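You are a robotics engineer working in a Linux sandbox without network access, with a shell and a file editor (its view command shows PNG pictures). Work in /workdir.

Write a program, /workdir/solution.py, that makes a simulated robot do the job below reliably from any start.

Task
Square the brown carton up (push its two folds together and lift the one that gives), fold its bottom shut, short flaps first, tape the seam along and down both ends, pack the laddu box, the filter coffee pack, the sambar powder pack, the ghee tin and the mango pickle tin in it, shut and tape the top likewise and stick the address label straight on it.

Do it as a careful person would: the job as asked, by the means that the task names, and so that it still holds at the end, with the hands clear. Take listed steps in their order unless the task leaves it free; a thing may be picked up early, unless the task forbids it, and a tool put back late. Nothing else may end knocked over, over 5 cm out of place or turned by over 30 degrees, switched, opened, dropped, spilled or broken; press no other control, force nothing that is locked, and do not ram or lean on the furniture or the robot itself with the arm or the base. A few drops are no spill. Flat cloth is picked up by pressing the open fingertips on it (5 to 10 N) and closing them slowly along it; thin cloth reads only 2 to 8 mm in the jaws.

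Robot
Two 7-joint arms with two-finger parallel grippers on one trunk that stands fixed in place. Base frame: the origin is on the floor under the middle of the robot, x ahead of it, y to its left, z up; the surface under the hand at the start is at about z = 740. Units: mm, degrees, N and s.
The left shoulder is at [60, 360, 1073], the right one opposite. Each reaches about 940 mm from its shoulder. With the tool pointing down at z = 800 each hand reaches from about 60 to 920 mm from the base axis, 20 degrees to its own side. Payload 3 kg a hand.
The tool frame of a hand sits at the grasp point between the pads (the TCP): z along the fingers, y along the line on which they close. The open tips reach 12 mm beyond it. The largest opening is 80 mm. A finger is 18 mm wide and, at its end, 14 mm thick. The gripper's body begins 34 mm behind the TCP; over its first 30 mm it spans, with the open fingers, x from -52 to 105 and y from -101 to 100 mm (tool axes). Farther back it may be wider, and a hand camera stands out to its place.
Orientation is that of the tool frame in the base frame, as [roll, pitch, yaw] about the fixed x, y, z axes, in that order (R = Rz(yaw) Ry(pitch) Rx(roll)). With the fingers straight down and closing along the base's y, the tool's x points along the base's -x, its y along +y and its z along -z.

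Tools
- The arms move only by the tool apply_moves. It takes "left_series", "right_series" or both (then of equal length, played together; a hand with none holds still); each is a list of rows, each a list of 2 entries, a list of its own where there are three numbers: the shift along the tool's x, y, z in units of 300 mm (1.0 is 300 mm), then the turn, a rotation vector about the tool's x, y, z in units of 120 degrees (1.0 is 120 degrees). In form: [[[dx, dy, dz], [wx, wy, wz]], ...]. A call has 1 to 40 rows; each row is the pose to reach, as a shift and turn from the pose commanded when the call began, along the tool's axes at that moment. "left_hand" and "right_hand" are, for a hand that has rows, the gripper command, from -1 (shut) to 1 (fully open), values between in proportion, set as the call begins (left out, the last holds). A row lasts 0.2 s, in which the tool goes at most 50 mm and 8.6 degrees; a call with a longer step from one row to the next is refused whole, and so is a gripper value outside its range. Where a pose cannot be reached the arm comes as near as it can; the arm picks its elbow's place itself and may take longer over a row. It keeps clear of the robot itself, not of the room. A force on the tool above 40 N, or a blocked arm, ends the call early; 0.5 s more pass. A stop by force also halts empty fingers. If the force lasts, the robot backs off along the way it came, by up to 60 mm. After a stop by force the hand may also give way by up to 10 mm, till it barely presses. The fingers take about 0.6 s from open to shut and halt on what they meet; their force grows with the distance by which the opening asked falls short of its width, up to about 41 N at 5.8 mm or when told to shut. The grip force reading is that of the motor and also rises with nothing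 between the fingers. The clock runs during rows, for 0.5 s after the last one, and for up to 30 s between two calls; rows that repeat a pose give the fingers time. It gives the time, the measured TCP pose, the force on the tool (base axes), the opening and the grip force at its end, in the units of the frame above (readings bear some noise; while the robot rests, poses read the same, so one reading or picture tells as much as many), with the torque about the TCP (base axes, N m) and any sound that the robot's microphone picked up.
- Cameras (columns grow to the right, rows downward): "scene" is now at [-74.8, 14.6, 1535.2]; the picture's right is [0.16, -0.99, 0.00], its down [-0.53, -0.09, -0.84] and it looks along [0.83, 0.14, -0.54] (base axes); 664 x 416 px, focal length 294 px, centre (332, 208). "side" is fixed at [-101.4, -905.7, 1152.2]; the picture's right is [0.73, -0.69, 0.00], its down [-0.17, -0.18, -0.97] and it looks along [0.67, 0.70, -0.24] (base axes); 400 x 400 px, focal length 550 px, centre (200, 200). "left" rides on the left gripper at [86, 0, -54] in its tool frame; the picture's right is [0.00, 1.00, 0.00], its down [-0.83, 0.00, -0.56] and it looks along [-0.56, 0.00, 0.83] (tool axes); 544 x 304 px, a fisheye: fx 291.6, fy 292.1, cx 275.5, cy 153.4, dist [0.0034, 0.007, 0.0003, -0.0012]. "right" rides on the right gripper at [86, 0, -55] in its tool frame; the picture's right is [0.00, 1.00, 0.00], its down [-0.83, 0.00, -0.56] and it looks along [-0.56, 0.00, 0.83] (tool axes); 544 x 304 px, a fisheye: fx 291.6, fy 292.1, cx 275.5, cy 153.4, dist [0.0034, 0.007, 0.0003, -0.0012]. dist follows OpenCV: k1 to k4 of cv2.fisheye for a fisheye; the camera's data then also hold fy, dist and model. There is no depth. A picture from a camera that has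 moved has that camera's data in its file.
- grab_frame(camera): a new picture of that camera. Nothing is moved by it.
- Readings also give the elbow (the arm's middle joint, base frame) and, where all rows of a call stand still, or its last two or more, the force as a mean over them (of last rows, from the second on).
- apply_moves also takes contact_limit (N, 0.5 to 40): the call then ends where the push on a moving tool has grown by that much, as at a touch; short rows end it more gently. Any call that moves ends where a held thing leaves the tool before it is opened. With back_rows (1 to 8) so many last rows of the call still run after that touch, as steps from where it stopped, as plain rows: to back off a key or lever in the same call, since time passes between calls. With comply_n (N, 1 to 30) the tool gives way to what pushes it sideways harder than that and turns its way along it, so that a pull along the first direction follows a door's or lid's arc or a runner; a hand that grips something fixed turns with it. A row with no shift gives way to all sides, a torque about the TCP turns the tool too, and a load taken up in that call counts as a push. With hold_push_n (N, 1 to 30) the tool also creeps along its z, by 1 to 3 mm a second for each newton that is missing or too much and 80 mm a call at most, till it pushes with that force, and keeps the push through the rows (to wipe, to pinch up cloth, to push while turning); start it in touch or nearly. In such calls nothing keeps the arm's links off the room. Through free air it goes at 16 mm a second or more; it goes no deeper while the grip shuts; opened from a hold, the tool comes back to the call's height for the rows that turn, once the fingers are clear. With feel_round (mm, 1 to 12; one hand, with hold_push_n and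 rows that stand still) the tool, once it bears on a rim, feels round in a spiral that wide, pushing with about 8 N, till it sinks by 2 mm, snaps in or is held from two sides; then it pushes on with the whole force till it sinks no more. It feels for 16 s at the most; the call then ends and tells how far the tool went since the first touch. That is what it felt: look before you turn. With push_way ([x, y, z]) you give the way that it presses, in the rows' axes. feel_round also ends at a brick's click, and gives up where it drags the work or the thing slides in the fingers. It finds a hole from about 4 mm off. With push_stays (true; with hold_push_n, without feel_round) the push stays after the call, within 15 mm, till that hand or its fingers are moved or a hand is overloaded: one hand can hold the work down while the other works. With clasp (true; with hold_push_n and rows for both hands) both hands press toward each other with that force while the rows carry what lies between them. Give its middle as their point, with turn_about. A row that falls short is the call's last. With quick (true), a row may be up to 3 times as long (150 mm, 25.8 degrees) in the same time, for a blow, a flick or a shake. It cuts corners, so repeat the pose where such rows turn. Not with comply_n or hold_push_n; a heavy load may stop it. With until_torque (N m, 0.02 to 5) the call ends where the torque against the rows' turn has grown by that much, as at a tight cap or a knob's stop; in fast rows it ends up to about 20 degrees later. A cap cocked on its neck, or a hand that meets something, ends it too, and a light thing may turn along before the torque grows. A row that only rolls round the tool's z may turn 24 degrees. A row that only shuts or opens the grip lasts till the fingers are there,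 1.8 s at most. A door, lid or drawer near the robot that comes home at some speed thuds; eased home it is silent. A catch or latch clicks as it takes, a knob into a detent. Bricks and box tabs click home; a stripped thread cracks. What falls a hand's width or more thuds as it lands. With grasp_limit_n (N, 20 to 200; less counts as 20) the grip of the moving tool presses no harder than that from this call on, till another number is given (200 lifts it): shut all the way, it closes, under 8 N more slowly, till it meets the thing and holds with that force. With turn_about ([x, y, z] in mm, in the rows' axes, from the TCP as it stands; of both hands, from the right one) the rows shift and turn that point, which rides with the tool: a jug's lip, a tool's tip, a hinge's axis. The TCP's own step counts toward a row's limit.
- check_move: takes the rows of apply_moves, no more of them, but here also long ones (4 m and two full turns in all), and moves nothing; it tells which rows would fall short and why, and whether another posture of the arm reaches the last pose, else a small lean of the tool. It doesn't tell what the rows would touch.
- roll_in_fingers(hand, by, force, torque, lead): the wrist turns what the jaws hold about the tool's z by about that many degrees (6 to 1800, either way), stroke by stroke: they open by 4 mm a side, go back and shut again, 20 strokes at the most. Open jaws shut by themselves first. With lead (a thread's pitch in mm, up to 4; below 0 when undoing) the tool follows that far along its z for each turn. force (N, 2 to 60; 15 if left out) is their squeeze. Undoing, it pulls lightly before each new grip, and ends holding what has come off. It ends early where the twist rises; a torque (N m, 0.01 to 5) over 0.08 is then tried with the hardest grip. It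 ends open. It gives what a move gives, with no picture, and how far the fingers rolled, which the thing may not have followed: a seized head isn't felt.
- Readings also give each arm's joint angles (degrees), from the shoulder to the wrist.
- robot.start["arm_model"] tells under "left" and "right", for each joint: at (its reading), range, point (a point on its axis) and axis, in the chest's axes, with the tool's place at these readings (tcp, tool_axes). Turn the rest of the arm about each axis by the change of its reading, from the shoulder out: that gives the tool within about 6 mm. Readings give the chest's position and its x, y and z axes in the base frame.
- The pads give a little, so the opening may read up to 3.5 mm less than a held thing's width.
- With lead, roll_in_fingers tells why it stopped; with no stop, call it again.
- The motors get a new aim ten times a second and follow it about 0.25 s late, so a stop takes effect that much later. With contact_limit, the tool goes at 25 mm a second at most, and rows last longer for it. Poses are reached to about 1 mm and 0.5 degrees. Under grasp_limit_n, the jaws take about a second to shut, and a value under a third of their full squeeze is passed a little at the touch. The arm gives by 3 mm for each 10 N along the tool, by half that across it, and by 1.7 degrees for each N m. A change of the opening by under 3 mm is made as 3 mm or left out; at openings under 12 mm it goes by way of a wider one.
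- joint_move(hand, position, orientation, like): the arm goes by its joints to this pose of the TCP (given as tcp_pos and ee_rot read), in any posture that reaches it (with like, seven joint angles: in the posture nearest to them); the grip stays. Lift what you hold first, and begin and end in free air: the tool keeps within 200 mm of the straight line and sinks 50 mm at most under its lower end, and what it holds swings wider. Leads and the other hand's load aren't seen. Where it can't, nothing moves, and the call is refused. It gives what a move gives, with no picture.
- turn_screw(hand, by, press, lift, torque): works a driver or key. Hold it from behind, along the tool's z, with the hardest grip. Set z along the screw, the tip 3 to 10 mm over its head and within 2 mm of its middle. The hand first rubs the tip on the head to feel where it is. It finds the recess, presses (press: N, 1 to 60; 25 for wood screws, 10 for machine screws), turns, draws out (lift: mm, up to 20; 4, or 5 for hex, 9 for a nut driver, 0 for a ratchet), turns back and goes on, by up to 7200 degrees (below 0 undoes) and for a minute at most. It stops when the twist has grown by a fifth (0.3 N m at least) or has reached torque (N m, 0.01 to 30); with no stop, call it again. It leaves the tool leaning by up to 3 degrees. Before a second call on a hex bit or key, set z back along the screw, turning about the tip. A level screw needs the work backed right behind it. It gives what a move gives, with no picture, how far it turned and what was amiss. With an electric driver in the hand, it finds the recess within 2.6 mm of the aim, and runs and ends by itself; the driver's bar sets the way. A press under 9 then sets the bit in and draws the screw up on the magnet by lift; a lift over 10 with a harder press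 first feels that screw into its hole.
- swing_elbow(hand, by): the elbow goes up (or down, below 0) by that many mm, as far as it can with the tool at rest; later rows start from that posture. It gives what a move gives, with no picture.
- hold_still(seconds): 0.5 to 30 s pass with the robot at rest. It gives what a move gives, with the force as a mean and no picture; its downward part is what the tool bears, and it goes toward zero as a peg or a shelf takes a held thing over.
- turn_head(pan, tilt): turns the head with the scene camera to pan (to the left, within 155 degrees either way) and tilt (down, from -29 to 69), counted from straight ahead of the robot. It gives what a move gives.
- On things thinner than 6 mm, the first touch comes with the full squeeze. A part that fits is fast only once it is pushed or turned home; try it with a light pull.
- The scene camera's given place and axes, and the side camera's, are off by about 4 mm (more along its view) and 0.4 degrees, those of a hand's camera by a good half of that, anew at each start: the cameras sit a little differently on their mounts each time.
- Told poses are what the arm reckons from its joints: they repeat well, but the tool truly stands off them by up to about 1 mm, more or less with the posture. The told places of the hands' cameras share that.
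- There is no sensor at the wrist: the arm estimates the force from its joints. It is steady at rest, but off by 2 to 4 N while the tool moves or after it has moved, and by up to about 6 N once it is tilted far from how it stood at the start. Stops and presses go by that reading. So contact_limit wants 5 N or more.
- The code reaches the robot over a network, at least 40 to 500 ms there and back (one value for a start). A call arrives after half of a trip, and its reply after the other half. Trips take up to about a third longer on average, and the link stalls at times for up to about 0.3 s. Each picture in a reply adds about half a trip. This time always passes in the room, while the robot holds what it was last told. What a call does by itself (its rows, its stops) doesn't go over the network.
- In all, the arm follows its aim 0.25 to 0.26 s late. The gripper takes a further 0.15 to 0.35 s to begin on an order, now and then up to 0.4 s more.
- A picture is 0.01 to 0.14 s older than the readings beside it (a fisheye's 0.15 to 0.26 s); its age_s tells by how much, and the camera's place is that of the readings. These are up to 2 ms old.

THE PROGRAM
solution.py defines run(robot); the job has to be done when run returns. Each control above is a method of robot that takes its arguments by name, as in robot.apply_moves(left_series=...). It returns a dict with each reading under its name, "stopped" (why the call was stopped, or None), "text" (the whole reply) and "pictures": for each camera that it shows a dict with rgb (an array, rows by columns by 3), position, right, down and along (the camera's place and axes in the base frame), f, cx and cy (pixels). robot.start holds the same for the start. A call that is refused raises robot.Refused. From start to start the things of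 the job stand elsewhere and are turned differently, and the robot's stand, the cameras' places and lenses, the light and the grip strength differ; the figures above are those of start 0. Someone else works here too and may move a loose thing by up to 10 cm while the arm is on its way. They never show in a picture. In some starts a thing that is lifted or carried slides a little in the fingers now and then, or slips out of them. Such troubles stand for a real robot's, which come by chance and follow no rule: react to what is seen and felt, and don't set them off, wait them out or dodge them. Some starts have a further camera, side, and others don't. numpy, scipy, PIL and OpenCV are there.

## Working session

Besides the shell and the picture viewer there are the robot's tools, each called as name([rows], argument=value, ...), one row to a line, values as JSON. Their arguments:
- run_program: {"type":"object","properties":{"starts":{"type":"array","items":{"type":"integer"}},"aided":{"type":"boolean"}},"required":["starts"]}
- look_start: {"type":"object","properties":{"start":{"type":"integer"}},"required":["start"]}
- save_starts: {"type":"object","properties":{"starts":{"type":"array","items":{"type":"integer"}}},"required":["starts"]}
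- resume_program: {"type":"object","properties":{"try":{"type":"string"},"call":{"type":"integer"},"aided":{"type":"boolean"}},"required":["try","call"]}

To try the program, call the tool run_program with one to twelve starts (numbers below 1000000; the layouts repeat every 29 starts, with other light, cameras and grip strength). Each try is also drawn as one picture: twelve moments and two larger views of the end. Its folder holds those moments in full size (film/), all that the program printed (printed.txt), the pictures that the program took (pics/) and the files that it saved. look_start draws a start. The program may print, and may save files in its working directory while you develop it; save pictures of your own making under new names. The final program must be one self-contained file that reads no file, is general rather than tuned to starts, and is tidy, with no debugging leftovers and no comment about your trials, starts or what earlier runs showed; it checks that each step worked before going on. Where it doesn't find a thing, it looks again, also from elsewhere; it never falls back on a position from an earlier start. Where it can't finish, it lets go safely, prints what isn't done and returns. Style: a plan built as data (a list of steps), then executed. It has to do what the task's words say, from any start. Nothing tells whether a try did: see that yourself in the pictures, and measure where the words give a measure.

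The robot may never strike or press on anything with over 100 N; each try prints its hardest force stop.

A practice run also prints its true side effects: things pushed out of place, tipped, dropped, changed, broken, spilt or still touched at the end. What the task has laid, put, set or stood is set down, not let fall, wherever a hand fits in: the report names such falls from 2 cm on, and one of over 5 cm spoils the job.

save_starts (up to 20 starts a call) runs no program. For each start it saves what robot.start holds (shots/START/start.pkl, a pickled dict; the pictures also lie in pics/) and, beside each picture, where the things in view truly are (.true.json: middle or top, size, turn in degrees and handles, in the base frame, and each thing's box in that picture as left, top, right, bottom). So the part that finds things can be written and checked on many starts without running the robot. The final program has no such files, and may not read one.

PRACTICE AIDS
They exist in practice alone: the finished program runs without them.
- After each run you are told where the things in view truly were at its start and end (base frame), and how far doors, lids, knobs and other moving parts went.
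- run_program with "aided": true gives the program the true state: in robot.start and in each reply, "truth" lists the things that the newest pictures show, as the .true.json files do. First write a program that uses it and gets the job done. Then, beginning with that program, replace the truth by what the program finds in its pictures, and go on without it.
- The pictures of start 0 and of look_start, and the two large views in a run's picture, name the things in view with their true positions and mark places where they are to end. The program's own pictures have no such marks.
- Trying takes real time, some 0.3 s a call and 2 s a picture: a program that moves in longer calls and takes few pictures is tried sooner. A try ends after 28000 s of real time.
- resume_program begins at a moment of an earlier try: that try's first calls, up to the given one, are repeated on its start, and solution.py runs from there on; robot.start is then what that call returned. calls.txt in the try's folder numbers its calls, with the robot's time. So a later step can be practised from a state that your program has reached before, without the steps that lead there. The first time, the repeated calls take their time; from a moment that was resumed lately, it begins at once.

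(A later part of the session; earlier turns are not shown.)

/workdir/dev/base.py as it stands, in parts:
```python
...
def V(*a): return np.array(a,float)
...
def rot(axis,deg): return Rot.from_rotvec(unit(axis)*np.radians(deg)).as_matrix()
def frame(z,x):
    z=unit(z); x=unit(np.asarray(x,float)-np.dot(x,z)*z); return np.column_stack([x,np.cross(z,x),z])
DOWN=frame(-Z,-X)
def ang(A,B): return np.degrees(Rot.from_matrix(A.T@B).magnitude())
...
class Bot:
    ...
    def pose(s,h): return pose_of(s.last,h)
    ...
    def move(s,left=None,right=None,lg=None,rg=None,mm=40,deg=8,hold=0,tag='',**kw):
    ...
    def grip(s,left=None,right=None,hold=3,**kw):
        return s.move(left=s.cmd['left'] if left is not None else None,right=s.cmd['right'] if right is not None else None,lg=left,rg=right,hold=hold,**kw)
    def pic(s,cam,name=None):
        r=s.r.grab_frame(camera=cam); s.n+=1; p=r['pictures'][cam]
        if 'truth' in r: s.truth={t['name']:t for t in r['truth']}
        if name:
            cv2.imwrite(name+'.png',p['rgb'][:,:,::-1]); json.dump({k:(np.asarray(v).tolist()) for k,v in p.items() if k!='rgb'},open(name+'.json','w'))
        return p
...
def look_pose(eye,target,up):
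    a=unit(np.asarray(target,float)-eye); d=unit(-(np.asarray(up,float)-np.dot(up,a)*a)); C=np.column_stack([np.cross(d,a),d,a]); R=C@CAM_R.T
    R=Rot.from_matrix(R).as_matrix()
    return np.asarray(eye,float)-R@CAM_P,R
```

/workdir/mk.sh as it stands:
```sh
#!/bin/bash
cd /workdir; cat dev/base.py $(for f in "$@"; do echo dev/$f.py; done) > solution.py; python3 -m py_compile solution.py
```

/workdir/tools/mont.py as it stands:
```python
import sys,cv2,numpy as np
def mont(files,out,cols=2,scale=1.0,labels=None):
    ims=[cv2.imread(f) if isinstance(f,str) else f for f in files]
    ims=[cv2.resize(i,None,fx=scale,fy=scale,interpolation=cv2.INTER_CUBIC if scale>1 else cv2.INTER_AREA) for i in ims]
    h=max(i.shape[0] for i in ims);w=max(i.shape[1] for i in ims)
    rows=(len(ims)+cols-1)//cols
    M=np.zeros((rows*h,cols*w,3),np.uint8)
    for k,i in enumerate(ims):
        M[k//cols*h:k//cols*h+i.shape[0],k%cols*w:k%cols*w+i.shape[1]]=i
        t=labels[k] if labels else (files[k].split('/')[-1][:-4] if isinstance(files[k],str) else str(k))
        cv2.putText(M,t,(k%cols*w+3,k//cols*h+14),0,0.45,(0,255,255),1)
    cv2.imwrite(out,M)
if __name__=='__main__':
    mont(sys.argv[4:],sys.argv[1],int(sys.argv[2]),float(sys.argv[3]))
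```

run_program(starts=[19], aided=true)

```text
start 19: the program ran to its end; ended at 14 s after 14 calls; force stops 0; side effects: none; picture: runs/004_start19/film.png
truly, at the start (base frame, mm): brown carton middle [715.0, -65.0, 742.0], turned -90.0 degrees; laddu box middle [630.0, 240.0, 757.0], turned 2.0 degrees; brown carton inside top [670.0, -65.0, 818.0], turned -90.0 degrees; filter coffee pack middle [630.0, 130.0, 758.0], turned 2.0 degrees; sambar powder pack middle [775.0, 240.0, 755.0], turned 2.0 degrees; ghee tin middle [755.0, 135.0, 760.0], turned -90.0 degrees; mango pickle tin middle [850.0, 135.0, 760.0], turned -90.0 degrees; address label middle [920.0, -310.0, 815.0], turned -90.0 degrees; brown carton back bottom flap middle [626.0, -215.0, 751.0], turned to 0.0 degrees (shut 90.0, open 0.0); brown carton right bottom flap middle [630.0, -250.0, 744.0], turned to -0.0 degrees (shut 90.0, open 0.0); brown carton back wall middle [715.0, -215.0, 751.0], turned to 178.0 degrees (shut 90.0, open 0.0); brown carton right wall middle [715.0, -251.0, 744.0], turned to 2.0 degrees (shut 90.0, open 0.0); brown carton back top flap middle [804.0, -215.0, 751.0], turned to 0.0 degrees (shut 90.0, open 0.0); brown carton front bottom flap middle [626.0, -65.0, 742.0], turned to 0.0 degrees (shut 90.0, open 0.0); brown carton left bottom flap middle [630.0, -30.0, 748.0], turned to 0.0 degrees (shut 90.0, open 0.0); red tape gun middle [744.0, -496.0, 769.0], turned 10.0 degrees
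truly, at the end (base frame, mm): brown carton middle [715.0, -65.0, 742.0], turned -90.0 degrees; laddu box middle [630.0, 240.0, 757.0], turned 2.0 degrees; brown carton inside top [670.0, -65.0, 818.0], turned -90.0 degrees; filter coffee pack middle [630.0, 130.0, 758.0], turned 2.0 degrees; sambar powder pack middle [775.0, 240.0, 755.0], turned 2.0 degrees; ghee tin middle [755.0, 135.0, 760.0], turned -90.0 degrees; mango pickle tin middle [850.0, 135.0, 760.0], turned -90.0 degrees; address label middle [920.0, -310.0, 815.0], turned -90.0 degrees; brown carton right wall middle [715.0, -251.0, 744.0], turned to 2.0 degrees (shut 90.0, open 0.0); brown carton back wall middle [715.0, -215.0, 751.0], turned to 178.0 degrees (shut 90.0, open 0.0); brown carton right bottom flap middle [630.0, -250.0, 744.0], turned to -0.0 degrees (shut 90.0, open 0.0); brown carton back bottom flap middle [626.0, -215.0, 751.0], turned to 0.0 degrees (shut 90.0, open 0.0); brown carton back top flap middle [804.0, -215.0, 751.0], turned to 0.0 degrees (shut 90.0, open 0.0); red tape gun middle [744.0, -496.0, 769.0], turned 10.0 degrees; label feeder middle [946.0, -310.0, 777.0], turned -90.0 degrees; brown carton front bottom flap middle [626.0, -65.0, 742.0], turned to 0.0 degrees (shut 90.0, open 0.0)
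truly, parts that move: brown carton back bottom flap turns from 90 (shut) to 0 (open) degrees: 0 at the start, 0 to 0 on the way, 0 at the end; brown carton right bottom flap turns from 90 (shut) to 0 (open) degrees: -0 at the start, -0 to -0 on the way, -0 at the end; brown carton back wall turns from 90 (shut) to 0 (open) degrees: 178 at the start, 178 to 178 on the way, 178 at the end; brown carton right wall turns from 90 (shut) to 0 (open) degrees: 2 at the start, 2 to 2 on the way, 2 at the end; brown carton back top flap turns from 90 (shut) to 0 (open) degrees: 0 at the start, 0 to 0 on the way, 0 at the end; brown carton front bottom flap turns from 90 (shut) to 0 (open) degrees: 0 at the start, 0 to 0 on the way, 0 at the end; brown carton left bottom flap turns from 90 (shut) to 0 (open) degrees: 0 at the start, 0 to 0 on the way, 0 at the end; brown carton right top flap turns from 90 (shut) to 0 (open) degrees: -0 at the start, -0 to -0 on the way, -0 at the end
, 'moves': 'turns', 'axis': [0.0, 1.0, -0.03], 'pivot': [668.0, -250.0, 744.0], 'now': -0.0, 'shut_open': [90.0, 0.0]}, 'brown carton back wall': {'name': 'brown carton back wall', 'centre': [715.0, -215.0, 751.0], 'moves': 'turns', 'axis': [-1.0, 0.0, 0.0], 'pivot': [715.0, -325.0, 749.0], 'now': 178.0, 'shut_open': [90.0, 0.0]}, 'brown carton back top flap': {'name': 'brown carton back top flap', 'centre': [804.0, -215.0, 751.0], 'handles': [[834.0, -215.0, 751.0]], 'moves': 'turns', 'axis': [0.0, 1.0, 0.0], 'pivot': [766.0, -215.0, 751.0], 'now': 0.0, 'shut_open': [90.0, 0.0]}, 'brown carton back bottom flap': {'name': 'brown carton back bottom flap', 'centre': [626.0, -215.0, 751.0], 'handles': [[596.0, -251.0, 751.0]], 'moves': 'turns', 'axis': [0.0, -1.0, 0.0], 'pivot': [664.0, -215.0, 751.0],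 'now': 0.0, 'shut_open': [90.0, 0.0]}}
#3  right t=5.4 p=[ 744.5 -449.2  906.7] err=0.7/0.5 F=[-0.3 -2.6 -0.2] M=[0.26, -0.17, -0.11] w=80.0 q=[2, 37, -2, 93, -40, 58, -67] 
    ["right joints allow a turn about the tool's z of: [230.0, -150.0]"]
#5  right t=6.8 p=[ 830.6 -439.4  837.3] err=1.0/0.3 F=[-0.9 -1.9  0.7] M=[0.24, -0.13, -0.04] w=80.0 q=[2, 61, -2, 60, -36, 65, -71] 
    ["right joints allow a turn about the tool's z of: [210.0, -140.0]"]
#7  right t=8.6 p=[ 846.9 -446.7  841.6] err=60.8/71.1 F=[ 3.  -3.   1.3] M=[0.53, 0.05, -0.27] w=80.0 q=[0, 79, -2, 26, -25, 82, -62] 
    ['right hand out of reach, approached as far as the arm can: row 4 (row 4: the arm is stretched; short by 8.0 mm and 8.0 degrees)', "right joints allow a turn about the tool's z of: [180.0, -150.0]"]
#9  right t=9.7 p=[ 846.2 -444.3  842.8] err=141.1/69.9 F=[ 0.6 -3.  -0.9] M=[0.29, 0.05, -0.09] w=80.0 q=[2, 77, -7, 30, -19, 80, -61] 
    ['right hand out of reach, approached as far as the arm can: row 1 (row 1: the arm is stretched; short by 14.0 mm and 6.0 degrees)', "right joints allow a turn about the tool's z of: [180.0, -150.0]"]
#11  right t=10.7 p=[ 846.8 -434.   846.9] err=402.8/88.6 F=[-1.2 -1.3  0.7] M=[0.13, -0.24, 0.08] w=80.0 q=[2, 78, -7, 25, -18, 82, -59] 
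    ['right hand out of reach, approached as far as the arm can: row 1 (row 1: the arm is stretched; short by 23.0 mm and 5.0 degrees)', "right joints allow a turn about the tool's z of: [180.0, -150.0]"]
#13  right t=13.7 p=[ 699.7 -299.6 1001.2] err=1.3/0.2 F=[-0.8  0.7  0. ] M=[0.08, -0.31, -0.04] w=80.0 q=[-3, 20, 9, 102, -4, 58, 8] 
    ["right joints allow a turn about the tool's z of: [120.0, -240.0]"]
```

```bash
cd /workdir; ls . runs/004_start19 runs/004_start19/*/; head -c 3000 runs/004_start19/printed.txt; cat runs/004_start19/calls.txt | cut -c1-300
```

```text
.:
__pycache__
dev
mk.sh
pics
runs
shots
solution.py
start0
tools
v

runs/004_start19:
calls.txt
card.json
card.png
film
film.png
gun_a.json
gun_a.png
gun_top.json
gun_top.png
gun_top2.json
gun_top2.png
gun_top3.json
gun_top3.png
label_a.json
label_a.png
pics
printed.txt
scene.json
scene.png
solution.py

runs/004_start19/film/:
00_0s.png
01_0s.png
02_5s.png
03_5s.png
04_5s.png
05_11s.png
06_11s.png
07_14s.png
08_14s.png
09_14s.png
10_14s.png
11_14s.png

runs/004_start19/pics/:
000_left.json
000_left.png
000_right.json
000_right.png
000_scene.json
000_scene.png
000_side.json
000_side.png
002_right.json
002_right.png
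005_right.json
005_right.png
007_right.json
007_right.png
009_right.json
009_right.png
011_right.json
011_right.png
014_right.json
014_right.png
016_scene.json
016_scene.png
dict_keys(['stopped', 'text', 'clock', 'left_tcp_pos', 'left_ee_rot', 'left_force', 'left_moment', 'left_grip_width', 'left_gripper_force', 'left_joint angles', 'left_elbow', 'right_tcp_pos', 'right_ee_rot', 'right_force', 'right_moment', 'right_grip_width', 'right_gripper_force', 'right_joint angles', 'right_elbow', 'chest position', 'chest axes', 'head pan, tilt', 'truth', 'pictures', 'arm_model']) <class 'list'>
#1  left t=2.2 p=[599.4 330.5 999.9] err=0.8/0.1 F=[-0.4  0.9  1.1] M=[-0.26, -0.18, 0.11] w=80.0 q=[2, 4, 2, 125, 0, 51, 3] 
#1  right t=2.2 p=[ 740.7 -480.5  900.4] err=0.9/0.0 F=[-0.2  0.1 -0.2] M=[-0.02, -0.21, -0.02] w=80.0 q=[-8, 36, -3, 93, 2, 52, -11] 
    ["left joints allow a turn about the tool's z of: [210.0, -110.0]", "right joints allow a turn about the tool's z of: [150.0, -220.0]"]
1.1733665466308594 dict_keys(['stopped', 'text', 'clock', 'left_tcp_pos', 'left_ee_rot', 'left_force', 'left_moment', 'left_grip_width', 'left_gripper_force', 'left_joint angles', 'left_elbow', 'right_tcp_pos', 'right_ee_rot', 'right_force', 'right_moment', 'right_grip_width', 'right_gripper_force', 'right_joint angles', 'right_elbow', "left joints allow a turn about the tool's z of", "right joints allow a turn about the tool's z of", 'chest position', 'chest axes', 'head pan, tilt', 'truth', 'pictures']) clock: 2.2
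left_tcp_pos: [599.4, 330.5, 999.9]
left_ee_rot: [-180.0, -0.1, 179.9]
left_force: [-0.4, 0.9, 1.1]
left_moment: [-0.26, -0.18, 0.11]
left_grip_width: 80.0
left_gripper_force: 0.0
left_joint angles: [1.7, 3.5, 1.5, 125.2, -0.1, 51.3, 3.1]
left_elbow: [162.0, 354.9, 1383.0]
right_tcp_pos: [740.7, -480.5, 900.4]
right_ee_rot: [180.0, 0.0, -180.0]
right_force: [-0.2, 0.1, -0.2]
right_moment: [-0.02, -0.21, -0.02]
right_grip_width: 80.0
right_gripper_force: 0.1
right_joint angles: [-7.8, 35.8, -2.7, 92.7, 2.0, 51.6, -11.2]
right_elbow: [309.0, -397.9, 1281.0]
left joints allow a turn about the tool's z of: [210.0, -110.0]
right joints allow a turn about the tool's z of: [150.0, -220.0]
chest position: [-0.3, 0.2, 1073.2]
chest axes: [[1.0, 0.0, 0.0002], [0.0, 1.0, -0.0002], [-0.0002, 0.0002, 1.0]]
head pan, tilt: [2.8, 41.6] dict_keys([]) <class 'dict'>
0.7847058773040771
{'brown carton': {'name': 'brown carton', 'centre': [715.0, -65.0, 742.0], 'size': [220.0, 101.0, 4.0], 'yaw': -90.0, 'tilt': 0, 'foot_top_z': [740.0, 743.0]}, 'laddu box': {'name': 'laddu box', 'centre': [630.0, 240.0, 757.0], 'size': [110.0, 55.0, 35.0], 'yaw': 2.0, 'tilt': 0, 'foot_top_z': [740.0, 775.0]}, 'brown carton inside': {'name': 'brown carton inside', 'top': [670.0, -65.0, 818.0], 'size': [208.0, 138.0], 'yaw': -90.0}, 'filter coffee pack': {'name': 'filter coffee pack', 'centre': [630.0, 130.0, 758.0], 'size': [90.0, 50.0, 36.0], 'yaw': 2.0, 'tilt': 0, 'foot_top_z': [740.0, 776.0]}, 'sambar powder pack': {'name': 'sambar powder pack', 'centre': [775.0, 240.0, 755.0], 'size': [85.0, 50.0, 30.0], 'yaw': 2.0, 'tilt': 0, 'foot_top_z': [740.0, 770.0]}, 'ghee 1 2.2 s apply_moves
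2 2.3 s grab_frame
3 5.4 s apply_moves
4 5.5 s grab_frame
5 6.8 s apply_moves
6 6.9 s grab_frame
7 8.6 s apply_moves
8 8.7 s grab_frame
9 9.7 s apply_moves
10 9.8 s grab_frame
11 10.7 s apply_moves
12 10.9 s grab_frame
13 13.7 s apply_moves
14 13.8 s grab_frame
```

View /workdir/runs/004_start19/film.png

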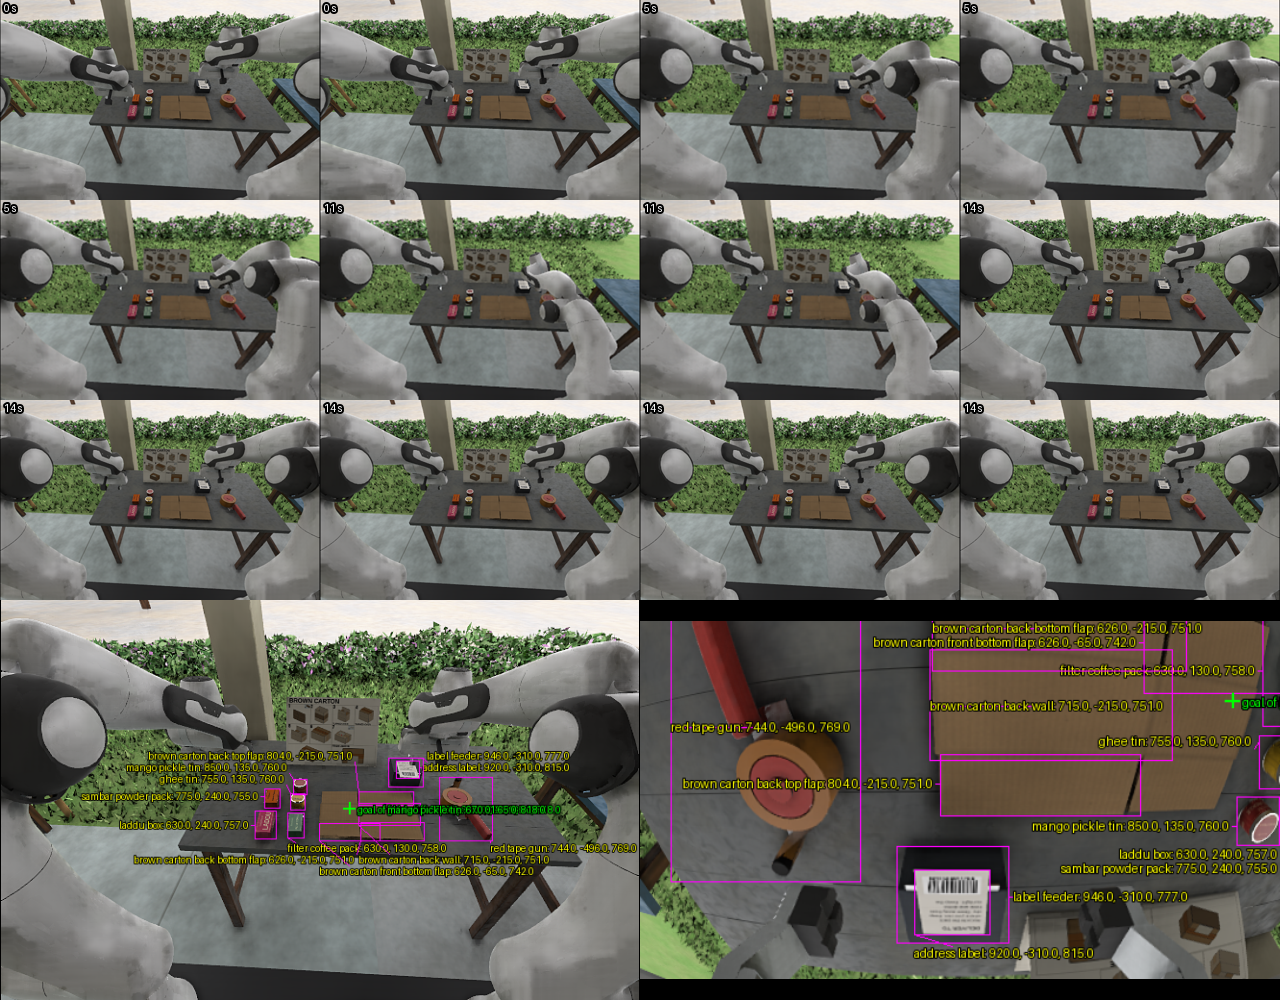

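```bash
cd /workdir; R=runs/004_start19; python3 tools/mont.py v/a.png 2 1.7 $R/gun_top.png $R/gun_top2.png $R/gun_top3.png $R/gun_a.png
```

```text
(no output)
```

View /workdir/v/a.png

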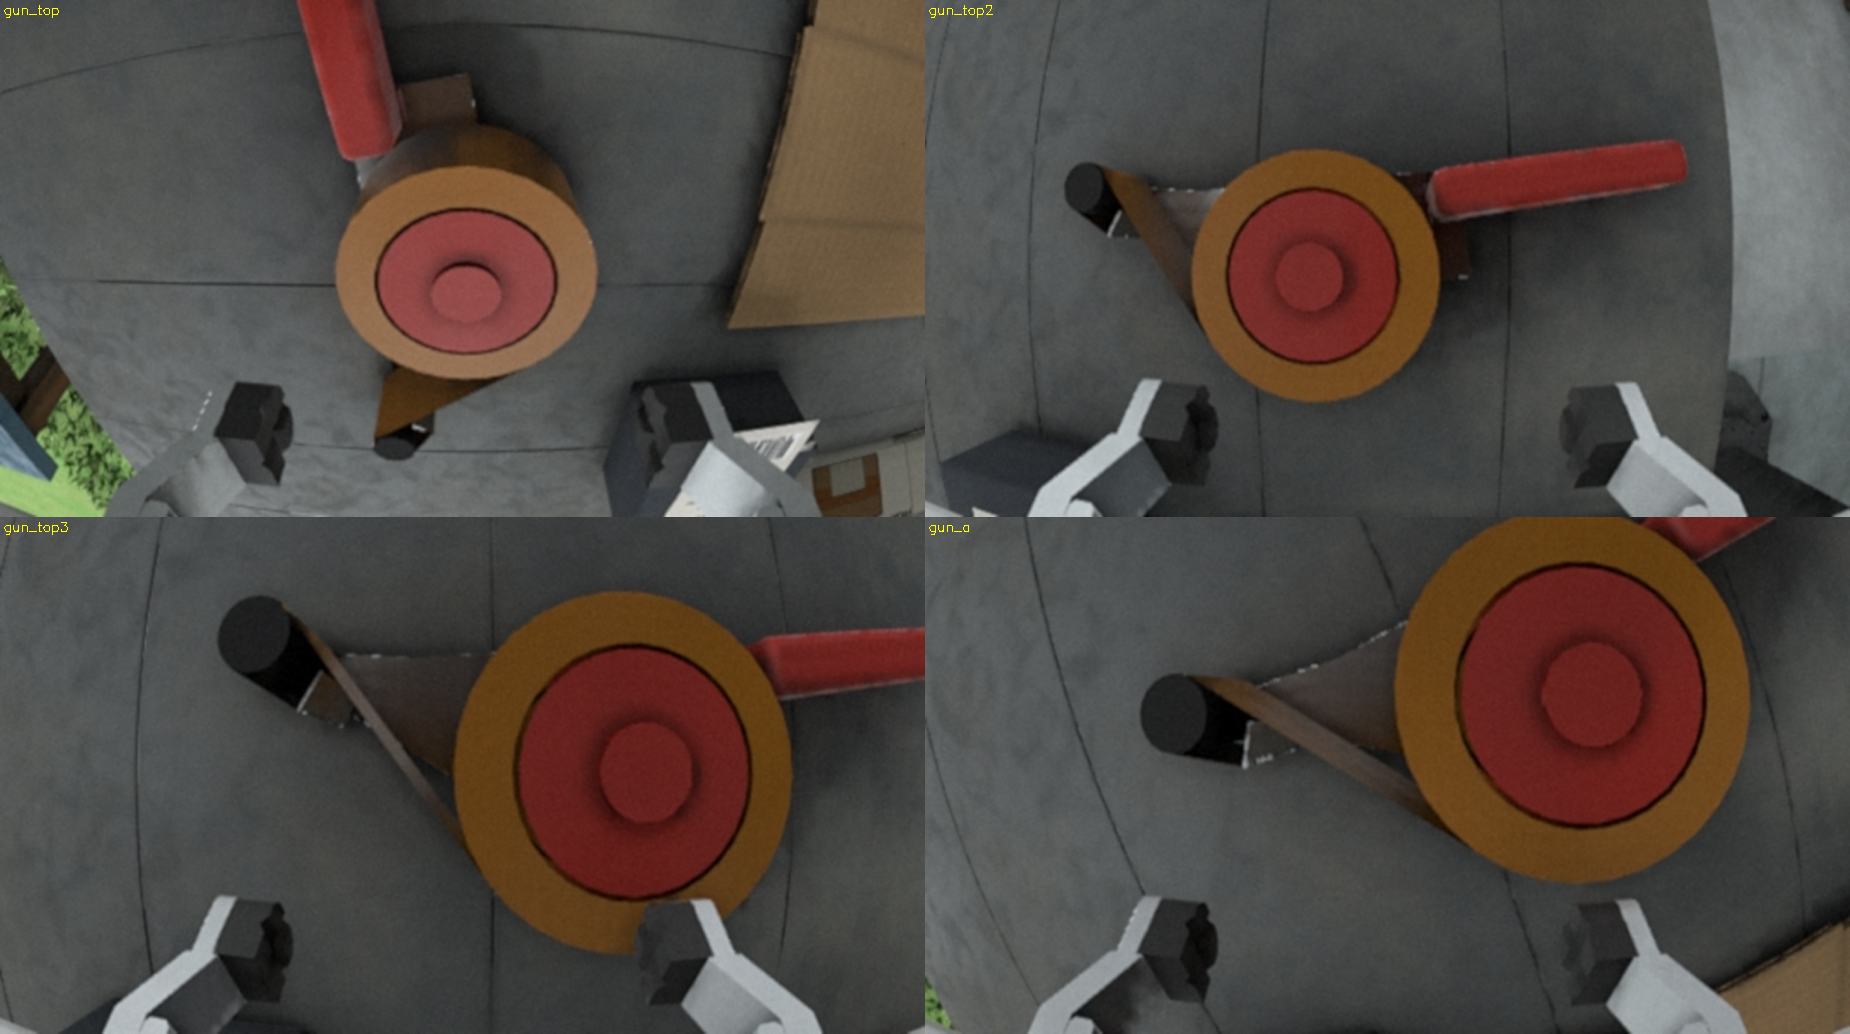

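```bash
cd /workdir; cat >> dev/base.py <<'EOF'
class Arm:
    def __init__(s,start,h):
        m=start['arm_model'][h]; C=np.array(start['chest axes']).T; c=np.array(start['chest position'])
        s.at=np.array(m['at']); s.lim=np.array(m['range']); s.pt=np.array(m['point'])@C.T+c; s.ax=np.array(m['axis'])@C.T
        s.ax/=np.linalg.norm(s.ax,axis=1)[:,None]; s.tcp=C@m['tcp']+c; s.R=Rot.from_matrix(C@np.array(m['tool_axes']).T).as_matrix()
    def fk(s,q):
        Rs=Rot.from_rotvec(s.ax*np.radians(q-s.at)[:,None]).as_matrix(); R=np.eye(3); t=np.zeros(3); P=[];A=[]
        for i in range(7):
            P.append(R@s.pt[i]+t); A.append(R@s.ax[i]); t=t+R@(s.pt[i]-Rs[i]@s.pt[i]); R=R@Rs[i]
        return R@s.tcp+t,R@s.R,np.array(P),np.array(A)
    def ik(s,pose,q,n=40):
        q=np.array(q,float); mid=s.lim.mean(1); mid[[1,3,5]]=10,100,75
        for k in range(n):
            p,R,P,A=s.fk(q); e=np.r_[(pose[0]-p)/300,Rot.from_matrix(pose[1]@R.T).as_rotvec()]
            if k>3 and np.linalg.norm(e)<1e-3: break
            J=np.vstack([np.cross(A,p-P).T/300,A.T]); Ji=J.T@np.linalg.inv(J@J.T+1e-3*np.eye(6))
            pull=-np.radians(q-mid)*V(.3,0,1,0,.2,.2,.05)*(0.3 if k<n-10 else 0)
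            d=Ji@e+(np.eye(7)-Ji@J)@pull; d*=min(1,.3/max(1e-9,np.abs(d).max()))
            q=np.clip(q+np.degrees(d),s.lim[:,0],s.lim[:,1])
            q[3]=max(q[3],27)
        p,R,_,_=s.fk(q)
        return q,np.linalg.norm(p-pose[0])+3*ang(R,pose[1])
def project(c,P):
    d=np.atleast_2d(P)-np.array(c['position']); x=d@np.array(c['right']); y=d@np.array(c['down']); z=d@np.array(c['along'])
    if c.get('model')=='fisheye':
        r=np.hypot(x,y)+1e-9; t=np.arctan2(r,z); k=c['dist']; td=t*(1+k[0]*t**2+k[1]*t**4+k[2]*t**6+k[3]*t**8)
        return np.c_[c['cx']+c['f']*td*x/r,c['cy']+c['fy']*td*y/r]
    return np.c_[c['cx']+c['f']*x/z,c['cy']+c['f']*y/z]
def rays(c,uv):
    uv=np.atleast_2d(np.asarray(uv,float)); x=(uv[:,0]-c['cx'])/c['f']; y=(uv[:,1]-c['cy'])/c.get('fy',c['f']); z=np.ones(len(x))
    if c.get('model')=='fisheye':
        td=np.hypot(x,y)+1e-9; t=td.copy(); k=c['dist']
        for _ in range(5): t=td/(1+k[0]*t**2+k[1]*t**4+k[2]*t**6+k[3]*t**8)
        x,y,z=np.sin(t)*x/td,np.sin(t)*y/td,np.cos(t)
    d=np.c_[x,y,z]@np.array([c['right'],c['down'],c['along']]); return d/np.linalg.norm(d,axis=1)[:,None]
def on_plane(c,uv,o,n=Z):
    d=rays(c,uv); p=np.array(c['position']); o=Z*o if np.isscalar(o) else o
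    return p+d*(((o-p)@n)/(d@n))[:,None]
EOF
cat > dev/e2.py <<'EOF'
def run(robot):
    b=Bot(robot)
    b.move(left=(V(600,330,1000),DOWN),right=look_pose(V(780,-60,960),V(1020,-40,870),Z-X*0.2) if 0 else (V(800,-100,960),frame(V(1,0.2,-0.15),-Z)))
    b.pic('right','card0')
    b.move(right=(V(830,-80,1000),frame(V(1,0.2,0.1),Z*-1)))
    b.pic('right','card1')
    b.move(right=(V(830,-310,850),frame(V(1,0,-1),-X)))
    b.pic('right','label0')
    b.move(right=(V(800,-310,800),frame(V(1,0,-.6),-X)))
    b.pic('right','label1')
    b.move(right=(V(600,-100,1000),DOWN))
    b.move(left=look_pose(V(600,260,1000),V(600,-100,1050),-Z))
    b.pic('left','hand0')
    b.move(right=(V(600,-100,1000),rot(Z,90)@DOWN))
    b.pic('left','hand1')
    b.grip(right=0)
    b.pic('left','hand2')
    b.pic('side','hand3')
EOF
./mk.sh e2; python3 - <<'EOF'
exec(open('/workdir/dev/base.py').read())
import pickle
st=pickle.load(open('/workdir/shots/19/start.pkl','rb'))
a=Arm(st,'right'); print(a.fk(V(-7.8, 35.8, -2.7, 92.7, 2.0, 51.6, -11.2))[0])
q=a.at
for P in [(V(800,-100,960),frame(V(1,0.2,-0.15),-Z)),(V(830,-80,1000),frame(V(1,0.2,0.1),Z*-1)),(V(830,-310,850),frame(V(1,0,-1),-X)),(V(800,-310,800),frame(V(1,0,-.6),-X))]:
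    q,e=a.ik(P,q); print(q,e)
a=Arm(st,'left'); print(a.ik(look_pose(V(600,260,1000),V(600,-100,1050),-Z),a.at),a.ik(look_pose(V(600,260,1000),V(600,-100,1050),Z),a.at))
EOF
```

```text
[ 740.5 -481.2  899.9]
[ 32.8  53.4 -12.4  98.9  15.3 -33.    2.5] 129.93421946736794
[ 34.8  61.9 -16.   85.1  19.  -33.    3. ] 181.54035139550334
[  9.6  49.1  -6.2  99.6   2.4 -13.3   4.9] 0.04967731490579625
[  6.9  58.8  -1.1 101.7   7.7 -33.   -1.8] 45.828813527101445
(array([  16.2,    7.6,  -13.8,  122.6,   72.1,   72.6, -126.6]), np.float64(0.28621514658476965)) (array([-11.1,  48.7,  10.8, 111.4, 100.2, 122.9,  25.2]), np.float64(0.2395177273238819))
```

```bash
cd /workdir; cat > dev/e2.py <<'EOF'
def run(robot):
    b=Bot(robot)
    b.move(left=(V(600,330,1000),DOWN),right=(V(820,-60,900),frame(V(1,0.1,-1.3),-X)))
    b.pic('right','card0')
    b.move(right=(V(860,-60,880),frame(V(1,0.1,-1.3),-X)))
    b.pic('right','card1')
    b.move(right=[(V(800,-310,900),frame(V(1,0,-1),-X)),(V(830,-310,850),frame(V(1,0,-1),-X))])
    b.pic('right','label0')
    b.move(right=(V(780,-310,790),frame(V(1,0,-1),-X)))
    b.pic('right','label1')
    b.move(right=(V(600,-100,1000),DOWN))
    b.move(left=look_pose(V(600,260,1000),V(600,-100,1050),-Z))
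    b.pic('left','hand0')
    b.move(right=(V(600,-100,1000),rot(Z,90)@DOWN))
    b.pic('left','hand1')
    b.grip(right=0)
    b.pic('left','hand2')
    b.pic('side','hand3')
EOF
./mk.sh e2
```

```text
(no output)
```

run_program(starts=[19])

```text
start 19: the program ran to its end; ended at 20 s after 16 calls; force stops 0; side effects: none; picture: runs/005_start19/film.png
truly, at the start (base frame, mm): brown carton middle [715.0, -65.0, 742.0], turned -90.0 degrees; laddu box middle [630.0, 240.0, 757.0], turned 2.0 degrees; brown carton inside top [670.0, -65.0, 818.0], turned -90.0 degrees; filter coffee pack middle [630.0, 130.0, 758.0], turned 2.0 degrees; sambar powder pack middle [775.0, 240.0, 755.0], turned 2.0 degrees; ghee tin middle [755.0, 135.0, 760.0], turned -90.0 degrees; mango pickle tin middle [850.0, 135.0, 760.0], turned -90.0 degrees; address label middle [920.0, -310.0, 815.0], turned -90.0 degrees; brown carton back bottom flap middle [626.0, -215.0, 751.0], turned to 0.0 degrees (shut 90.0, open 0.0); brown carton right bottom flap middle [630.0, -250.0, 744.0], turned to -0.0 degrees (shut 90.0, open 0.0); brown carton back wall middle [715.0, -215.0, 751.0], turned to 178.0 degrees (shut 90.0, open 0.0); brown carton right wall middle [715.0, -251.0, 744.0], turned to 2.0 degrees (shut 90.0, open 0.0); brown carton back top flap middle [804.0, -215.0, 751.0], turned to 0.0 degrees (shut 90.0, open 0.0); brown carton front bottom flap middle [626.0, -65.0, 742.0], turned to 0.0 degrees (shut 90.0, open 0.0); brown carton left bottom flap middle [630.0, -30.0, 748.0], turned to 0.0 degrees (shut 90.0, open 0.0); red tape gun middle [744.0, -496.0, 769.0], turned 10.0 degrees
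truly, at the end (base frame, mm): brown carton middle [715.0, -65.0, 742.0], turned -90.0 degrees; laddu box middle [630.0, 240.0, 757.0], turned 2.0 degrees; brown carton inside top [670.0, -65.0, 818.0], turned -90.0 degrees; filter coffee pack middle [630.0, 130.0, 758.0], turned 2.0 degrees; sambar powder pack middle [775.0, 240.0, 755.0], turned 2.0 degrees; ghee tin middle [755.0, 135.0, 760.0], turned -90.0 degrees; mango pickle tin middle [850.0, 135.0, 760.0], turned -90.0 degrees; address label middle [920.0, -310.0, 815.0], turned -90.0 degrees; brown carton front bottom flap middle [626.0, -65.0, 742.0], turned to 0.0 degrees (shut 90.0, open 0.0); brown carton left bottom flap middle [630.0, -30.0, 748.0], turned to 0.0 degrees (shut 90.0, open 0.0); brown carton back bottom flap middle [626.0, -215.0, 751.0], turned to 0.0 degrees (shut 90.0, open 0.0); brown carton left wall middle [715.0, -30.0, 748.0], turned to 2.0 degrees (shut 90.0, open 0.0); brown carton back wall middle [715.0, -215.0, 751.0], turned to 178.0 degrees (shut 90.0, open 0.0); brown carton right bottom flap middle [630.0, -250.0, 744.0], turned to -0.0 degrees (shut 90.0, open 0.0); brown carton right wall middle [715.0, -251.0, 744.0], turned to 2.0 degrees (shut 90.0, open 0.0); brown carton left top flap middle [800.0, -30.0, 748.0], turned to 0.0 degrees (shut 90.0, open 0.0)
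truly, parts that move: brown carton back bottom flap turns from 90 (shut) to 0 (open) degrees: 0 at the start, 0 to 0 on the way, 0 at the end; brown carton right bottom flap turns from 90 (shut) to 0 (open) degrees: -0 at the start, -0 to -0 on the way, -0 at the end; brown carton back wall turns from 90 (shut) to 0 (open) degrees: 178 at the start, 178 to 178 on the way, 178 at the end; brown carton right wall turns from 90 (shut) to 0 (open) degrees: 2 at the start, 2 to 2 on the way, 2 at the end; brown carton back top flap turns from 90 (shut) to 0 (open) degrees: 0 at the start, 0 to 0 on the way, 0 at the end; brown carton front bottom flap turns from 90 (shut) to 0 (open) degrees: 0 at the start, 0 to 0 on the way, 0 at the end; brown carton left bottom flap turns from 90 (shut) to 0 (open) degrees: 0 at the start, 0 to 0 on the way, 0 at the end; brown carton left top flap turns from 90 (shut) to 0 (open) degrees: 0 at the start, 0 to 0 on the way, 0 at the end
#1  left t=2.4 p=[ 599.   330.4 1000.3] err=1.1/0.1 F=[-0.3  0.1  2.1] M=[-0.13, -0.15, 0.08] w=80.0 q=[2, 4, 2, 125, 0, 51, 3] 
#1  right t=2.4 p=[819.6 -59.4 901.4] err=1.6/0.2 F=[-1.4 -2.4  0.8] M=[0.27, -0.19, -0.08] w=80.0 q=[28, 48, -10, 85, -21, 12, 45] 
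    ["left joints allow a turn about the tool's z of: [210.0, -110.0]", "right joints allow a turn about the tool's z of: [120.0, -280.0]"]
#3  right t=3.6 p=[859.8 -59.5 880.1] err=0.5/0.1 F=[-1.3 -1.3 -2.1] M=[0.31, -0.36, 0.01] w=80.0 q=[25, 58, -6, 71, -19, 16, 41] 
    ["right joints allow a turn about the tool's z of: [110.0, -270.0]"]
#5  right t=6.2 p=[ 829.6 -310.6  850.7] err=1.0/0.4 F=[-1.6 -1.1 -1.1] M=[0.01, -0.28, -0.1] w=80.0 q=[11, 50, -13, 98, -26, -14, 33] 
    ["right joints allow a turn about the tool's z of: [190.0, -300.0]"]
#7  right t=7.6 p=[ 780.  -310.6  790.1] err=0.6/0.4 F=[-1.1 -0.4 -1. ] M=[-0.11, -0.12, -0.07] w=80.0 q=[19, 54, -21, 106, -19, -25, 34] 
    ["right joints allow a turn about the tool's z of: [180.0, -290.0]"]
#9  right t=10.2 p=[ 598.9 -100.4  999.6] err=1.2/0.3 F=[-0.2 -0.6 -1.8] M=[0.1, -0.12, -0.07] w=80.0 q=[13, 13, 13, 113, -4, 55, 28] 
    ["right joints allow a turn about the tool's z of: [90.0, -270.0]"]
#10  left t=13.7 p=[ 600.2  173.3 1053. ] err=0.4/0.2 F=[0.1 0.6 1.1] M=[-0.08, 0.33, 0.12] w=80.0 q=[2, 8, 1, 123, 71, 71, -126] 
    ["left joints allow a turn about the tool's z of: [80.0, -240.0]"]
#12  right t=16.9 p=[ 600.4 -100.   999.7] err=0.5/0.4 F=[-1.  -0.2 -0.2] M=[0.11, -0.2, 0.05] w=80.0 q=[5, 14, 22, 112, -7, 55, -60] 
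    ["right joints allow a turn about the tool's z of: [180.0, -180.0]"]
#14  right t=19.2 p=[600.1 -99.6 999.5] err=0.6/0.2 F=[-1.  -1.  -0.8] M=[0.24, -0.24, 0.14] w=0.0 q=[5, 14, 22, 113, -6, 55, -60] 
    ["right joints allow a turn about the tool's z of: [180.0, -180.0]"]
```

```bash
cd /workdir; R=runs/005_start19; python3 - <<'EOF'
import sys; sys.path.insert(0,'tools')
from mont import *
R='runs/005_start19/'
mont([cv2.imread(R+n+'.png')[::-1,::-1].copy() for n in ['card0','card1','label0','label1']],'v/a.png',2,1.7)
mont([R+n+'.png' for n in ['hand0','hand1','hand2','hand3']],'v/b.png',2,1.5)
EOF
```

```text
(no output)
```

View /workdir/v/a.png

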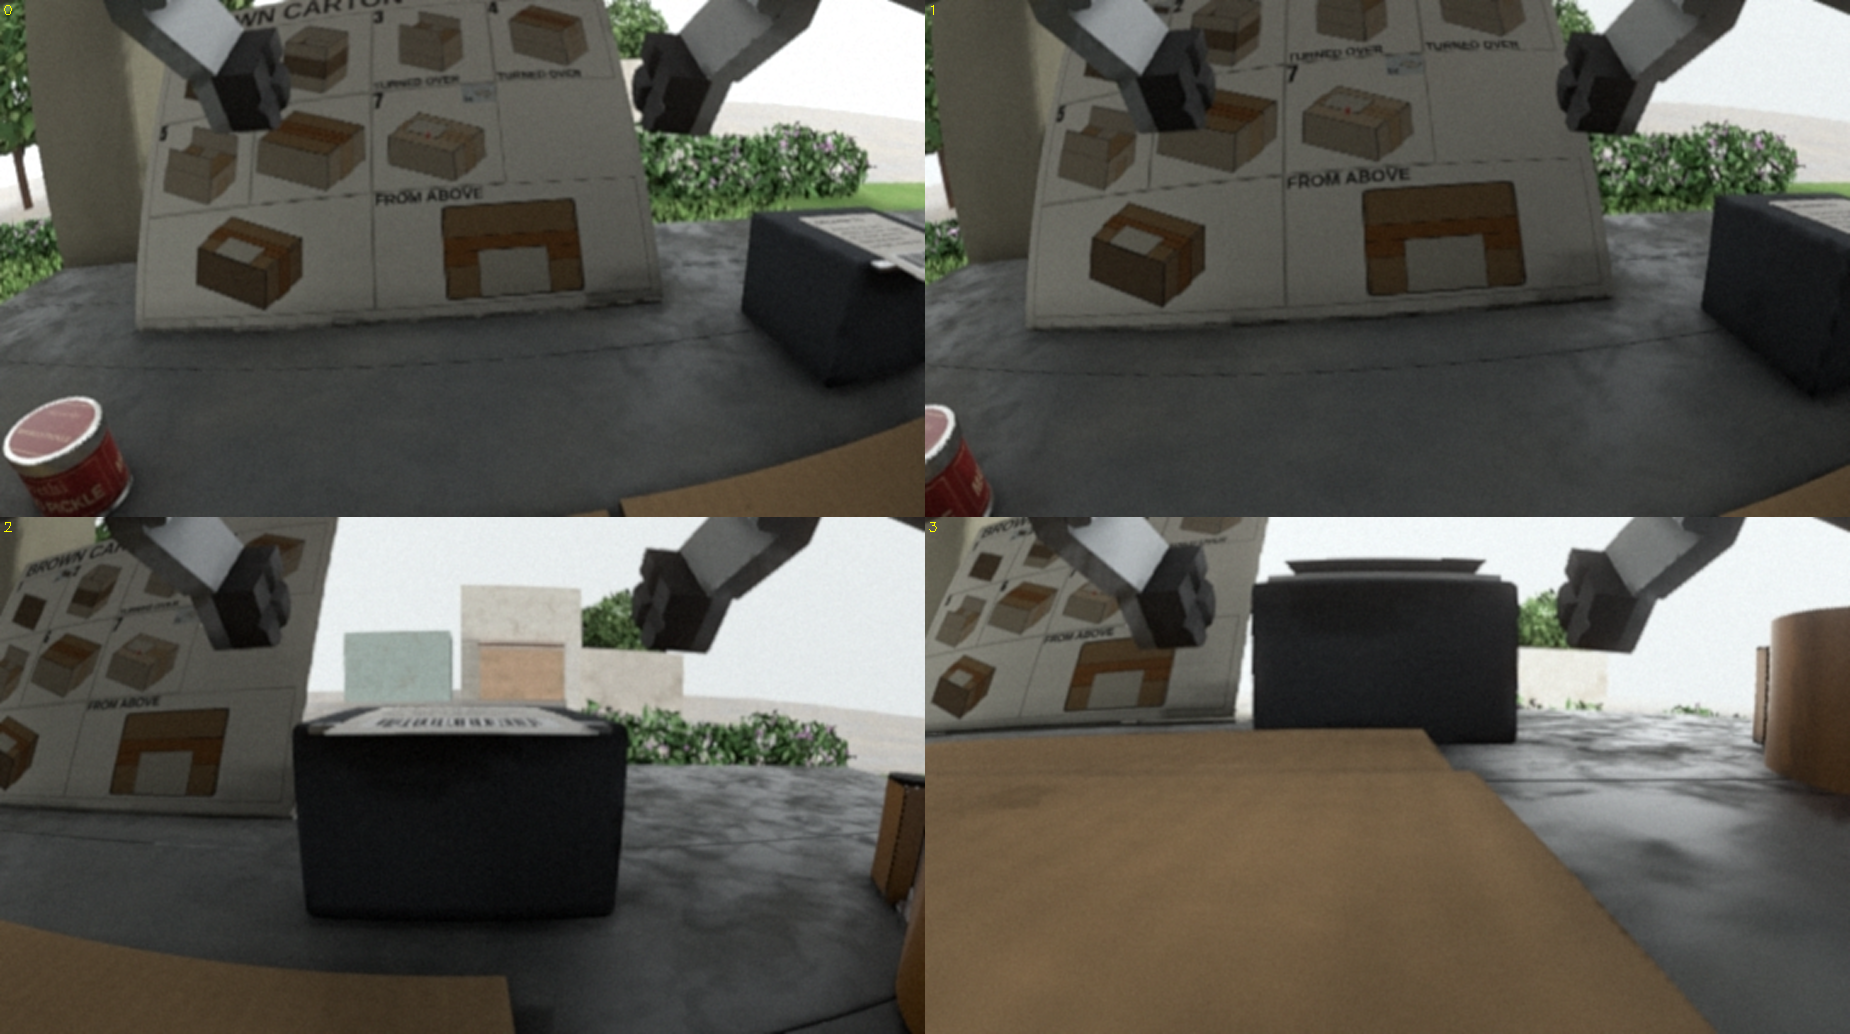

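View /workdir/v/b.png

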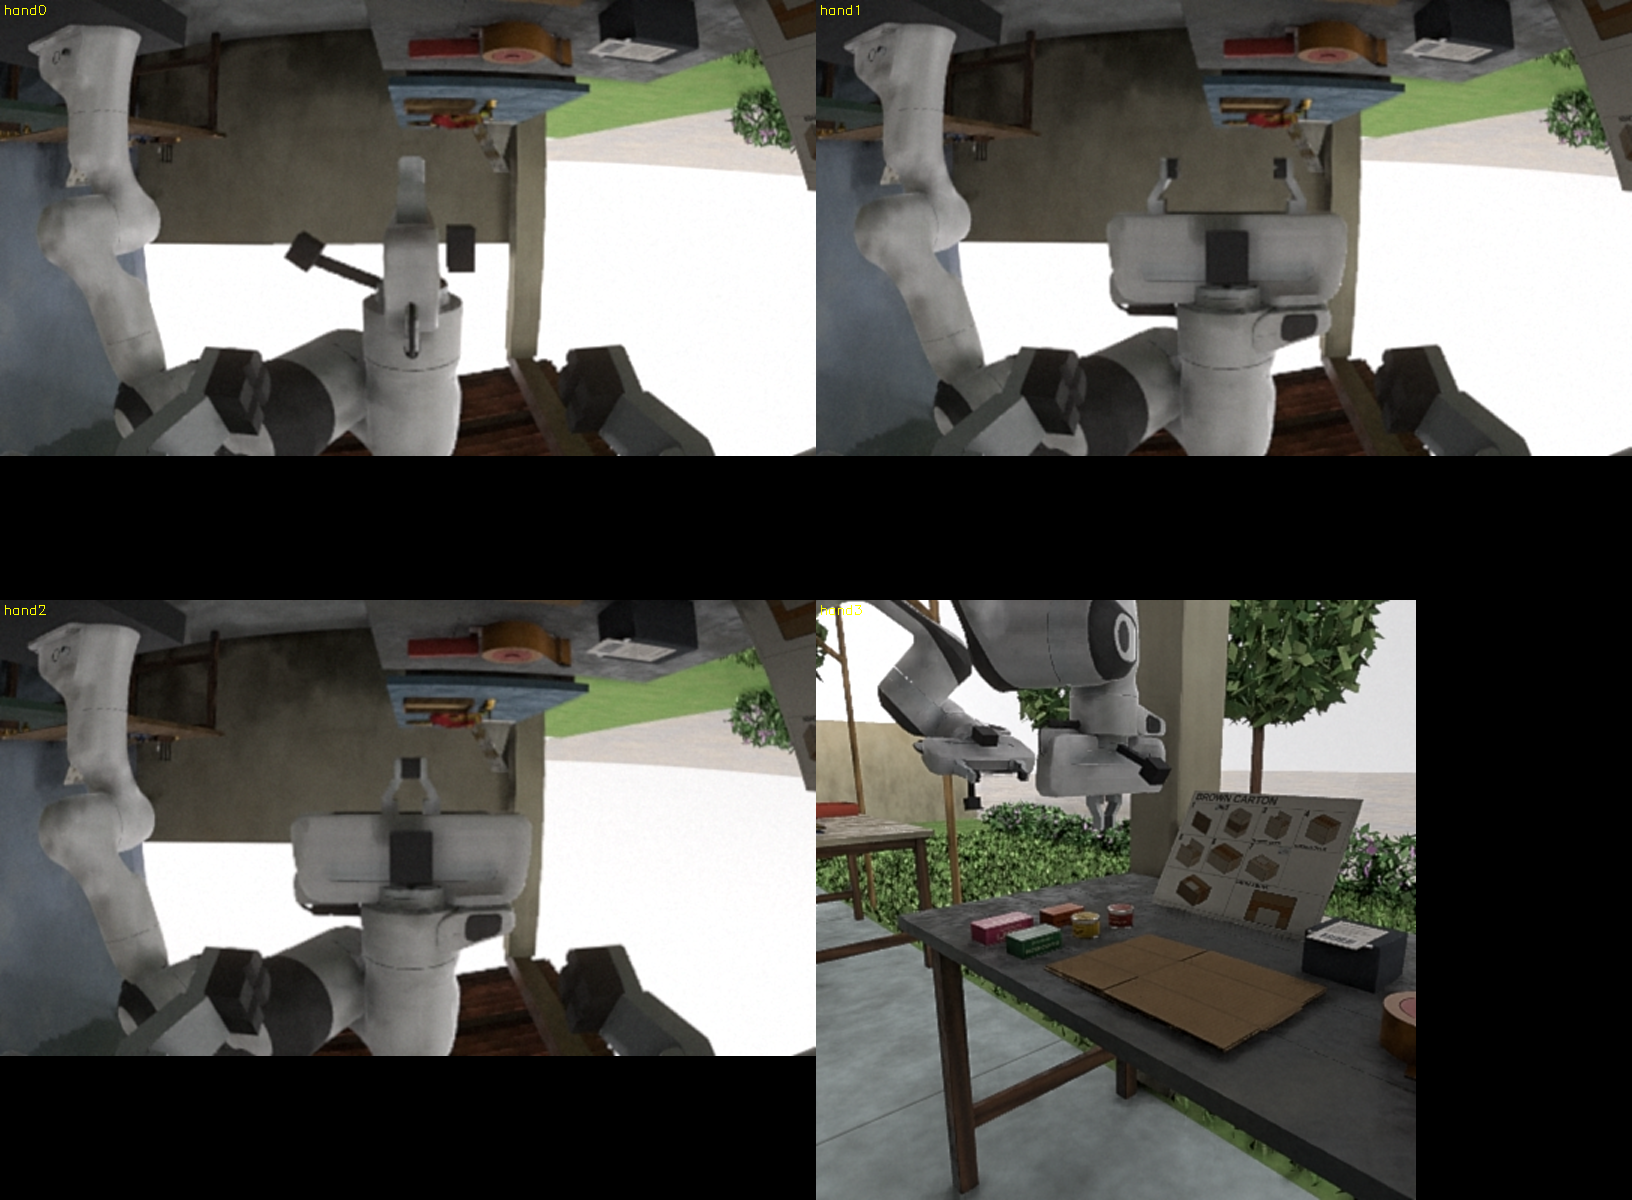

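```bash
cd /workdir; cat >> dev/base.py <<'EOF'
TR={}
def tr(b,cams=('scene',),name=None):
    T={}
    for c in cams:
        b.pic(c,name and f'{name}_{c}'); T.update(b.truth)
    TR.update(T)
    c=T.get('brown carton')
    s=f"   T carton {c['centre']} yaw {c['yaw']} tilt {c['tilt']} " if c else '   T '
    print(s+' '.join(''.join(w[0] for w in n.split()[2:])+f"={t['now']:.0f}" for n,t in sorted(T.items()) if 'now' in t),flush=True)
    return T
EOF
cat > dev/e3.py <<'EOF'
def run(robot):
    b=Bot(robot)
    RL=frame(-Z,Y); RR=frame(-Z,-Y)
    b.move(left=(V(715,62,850),RL),right=(V(715,-345,850),RR),lg=0,rg=0)
    b.move(left=(V(715,62,754),RL),right=(V(715,-345,754),RR),mm=20)
    tr(b,('scene','side','left','right'),'a')
    b.move(left=(V(715,56,754),RL),right=(V(715,-337,754),RR),mm=5)
    for y in (-335,-333,-331,-329,-327,-325,-322):
        b.move(right=(V(715,y,754),RR),left=b.cmd['left'],mm=5,hold=1)
        print([(t['name'][13:],t['now']) for t in b.last['truth'] if 'wall' in t['name']])
        tr(b)
    tr(b,('scene','side','left','right'),'b')
EOF
./mk.sh e3
```

```text
(no output)
```

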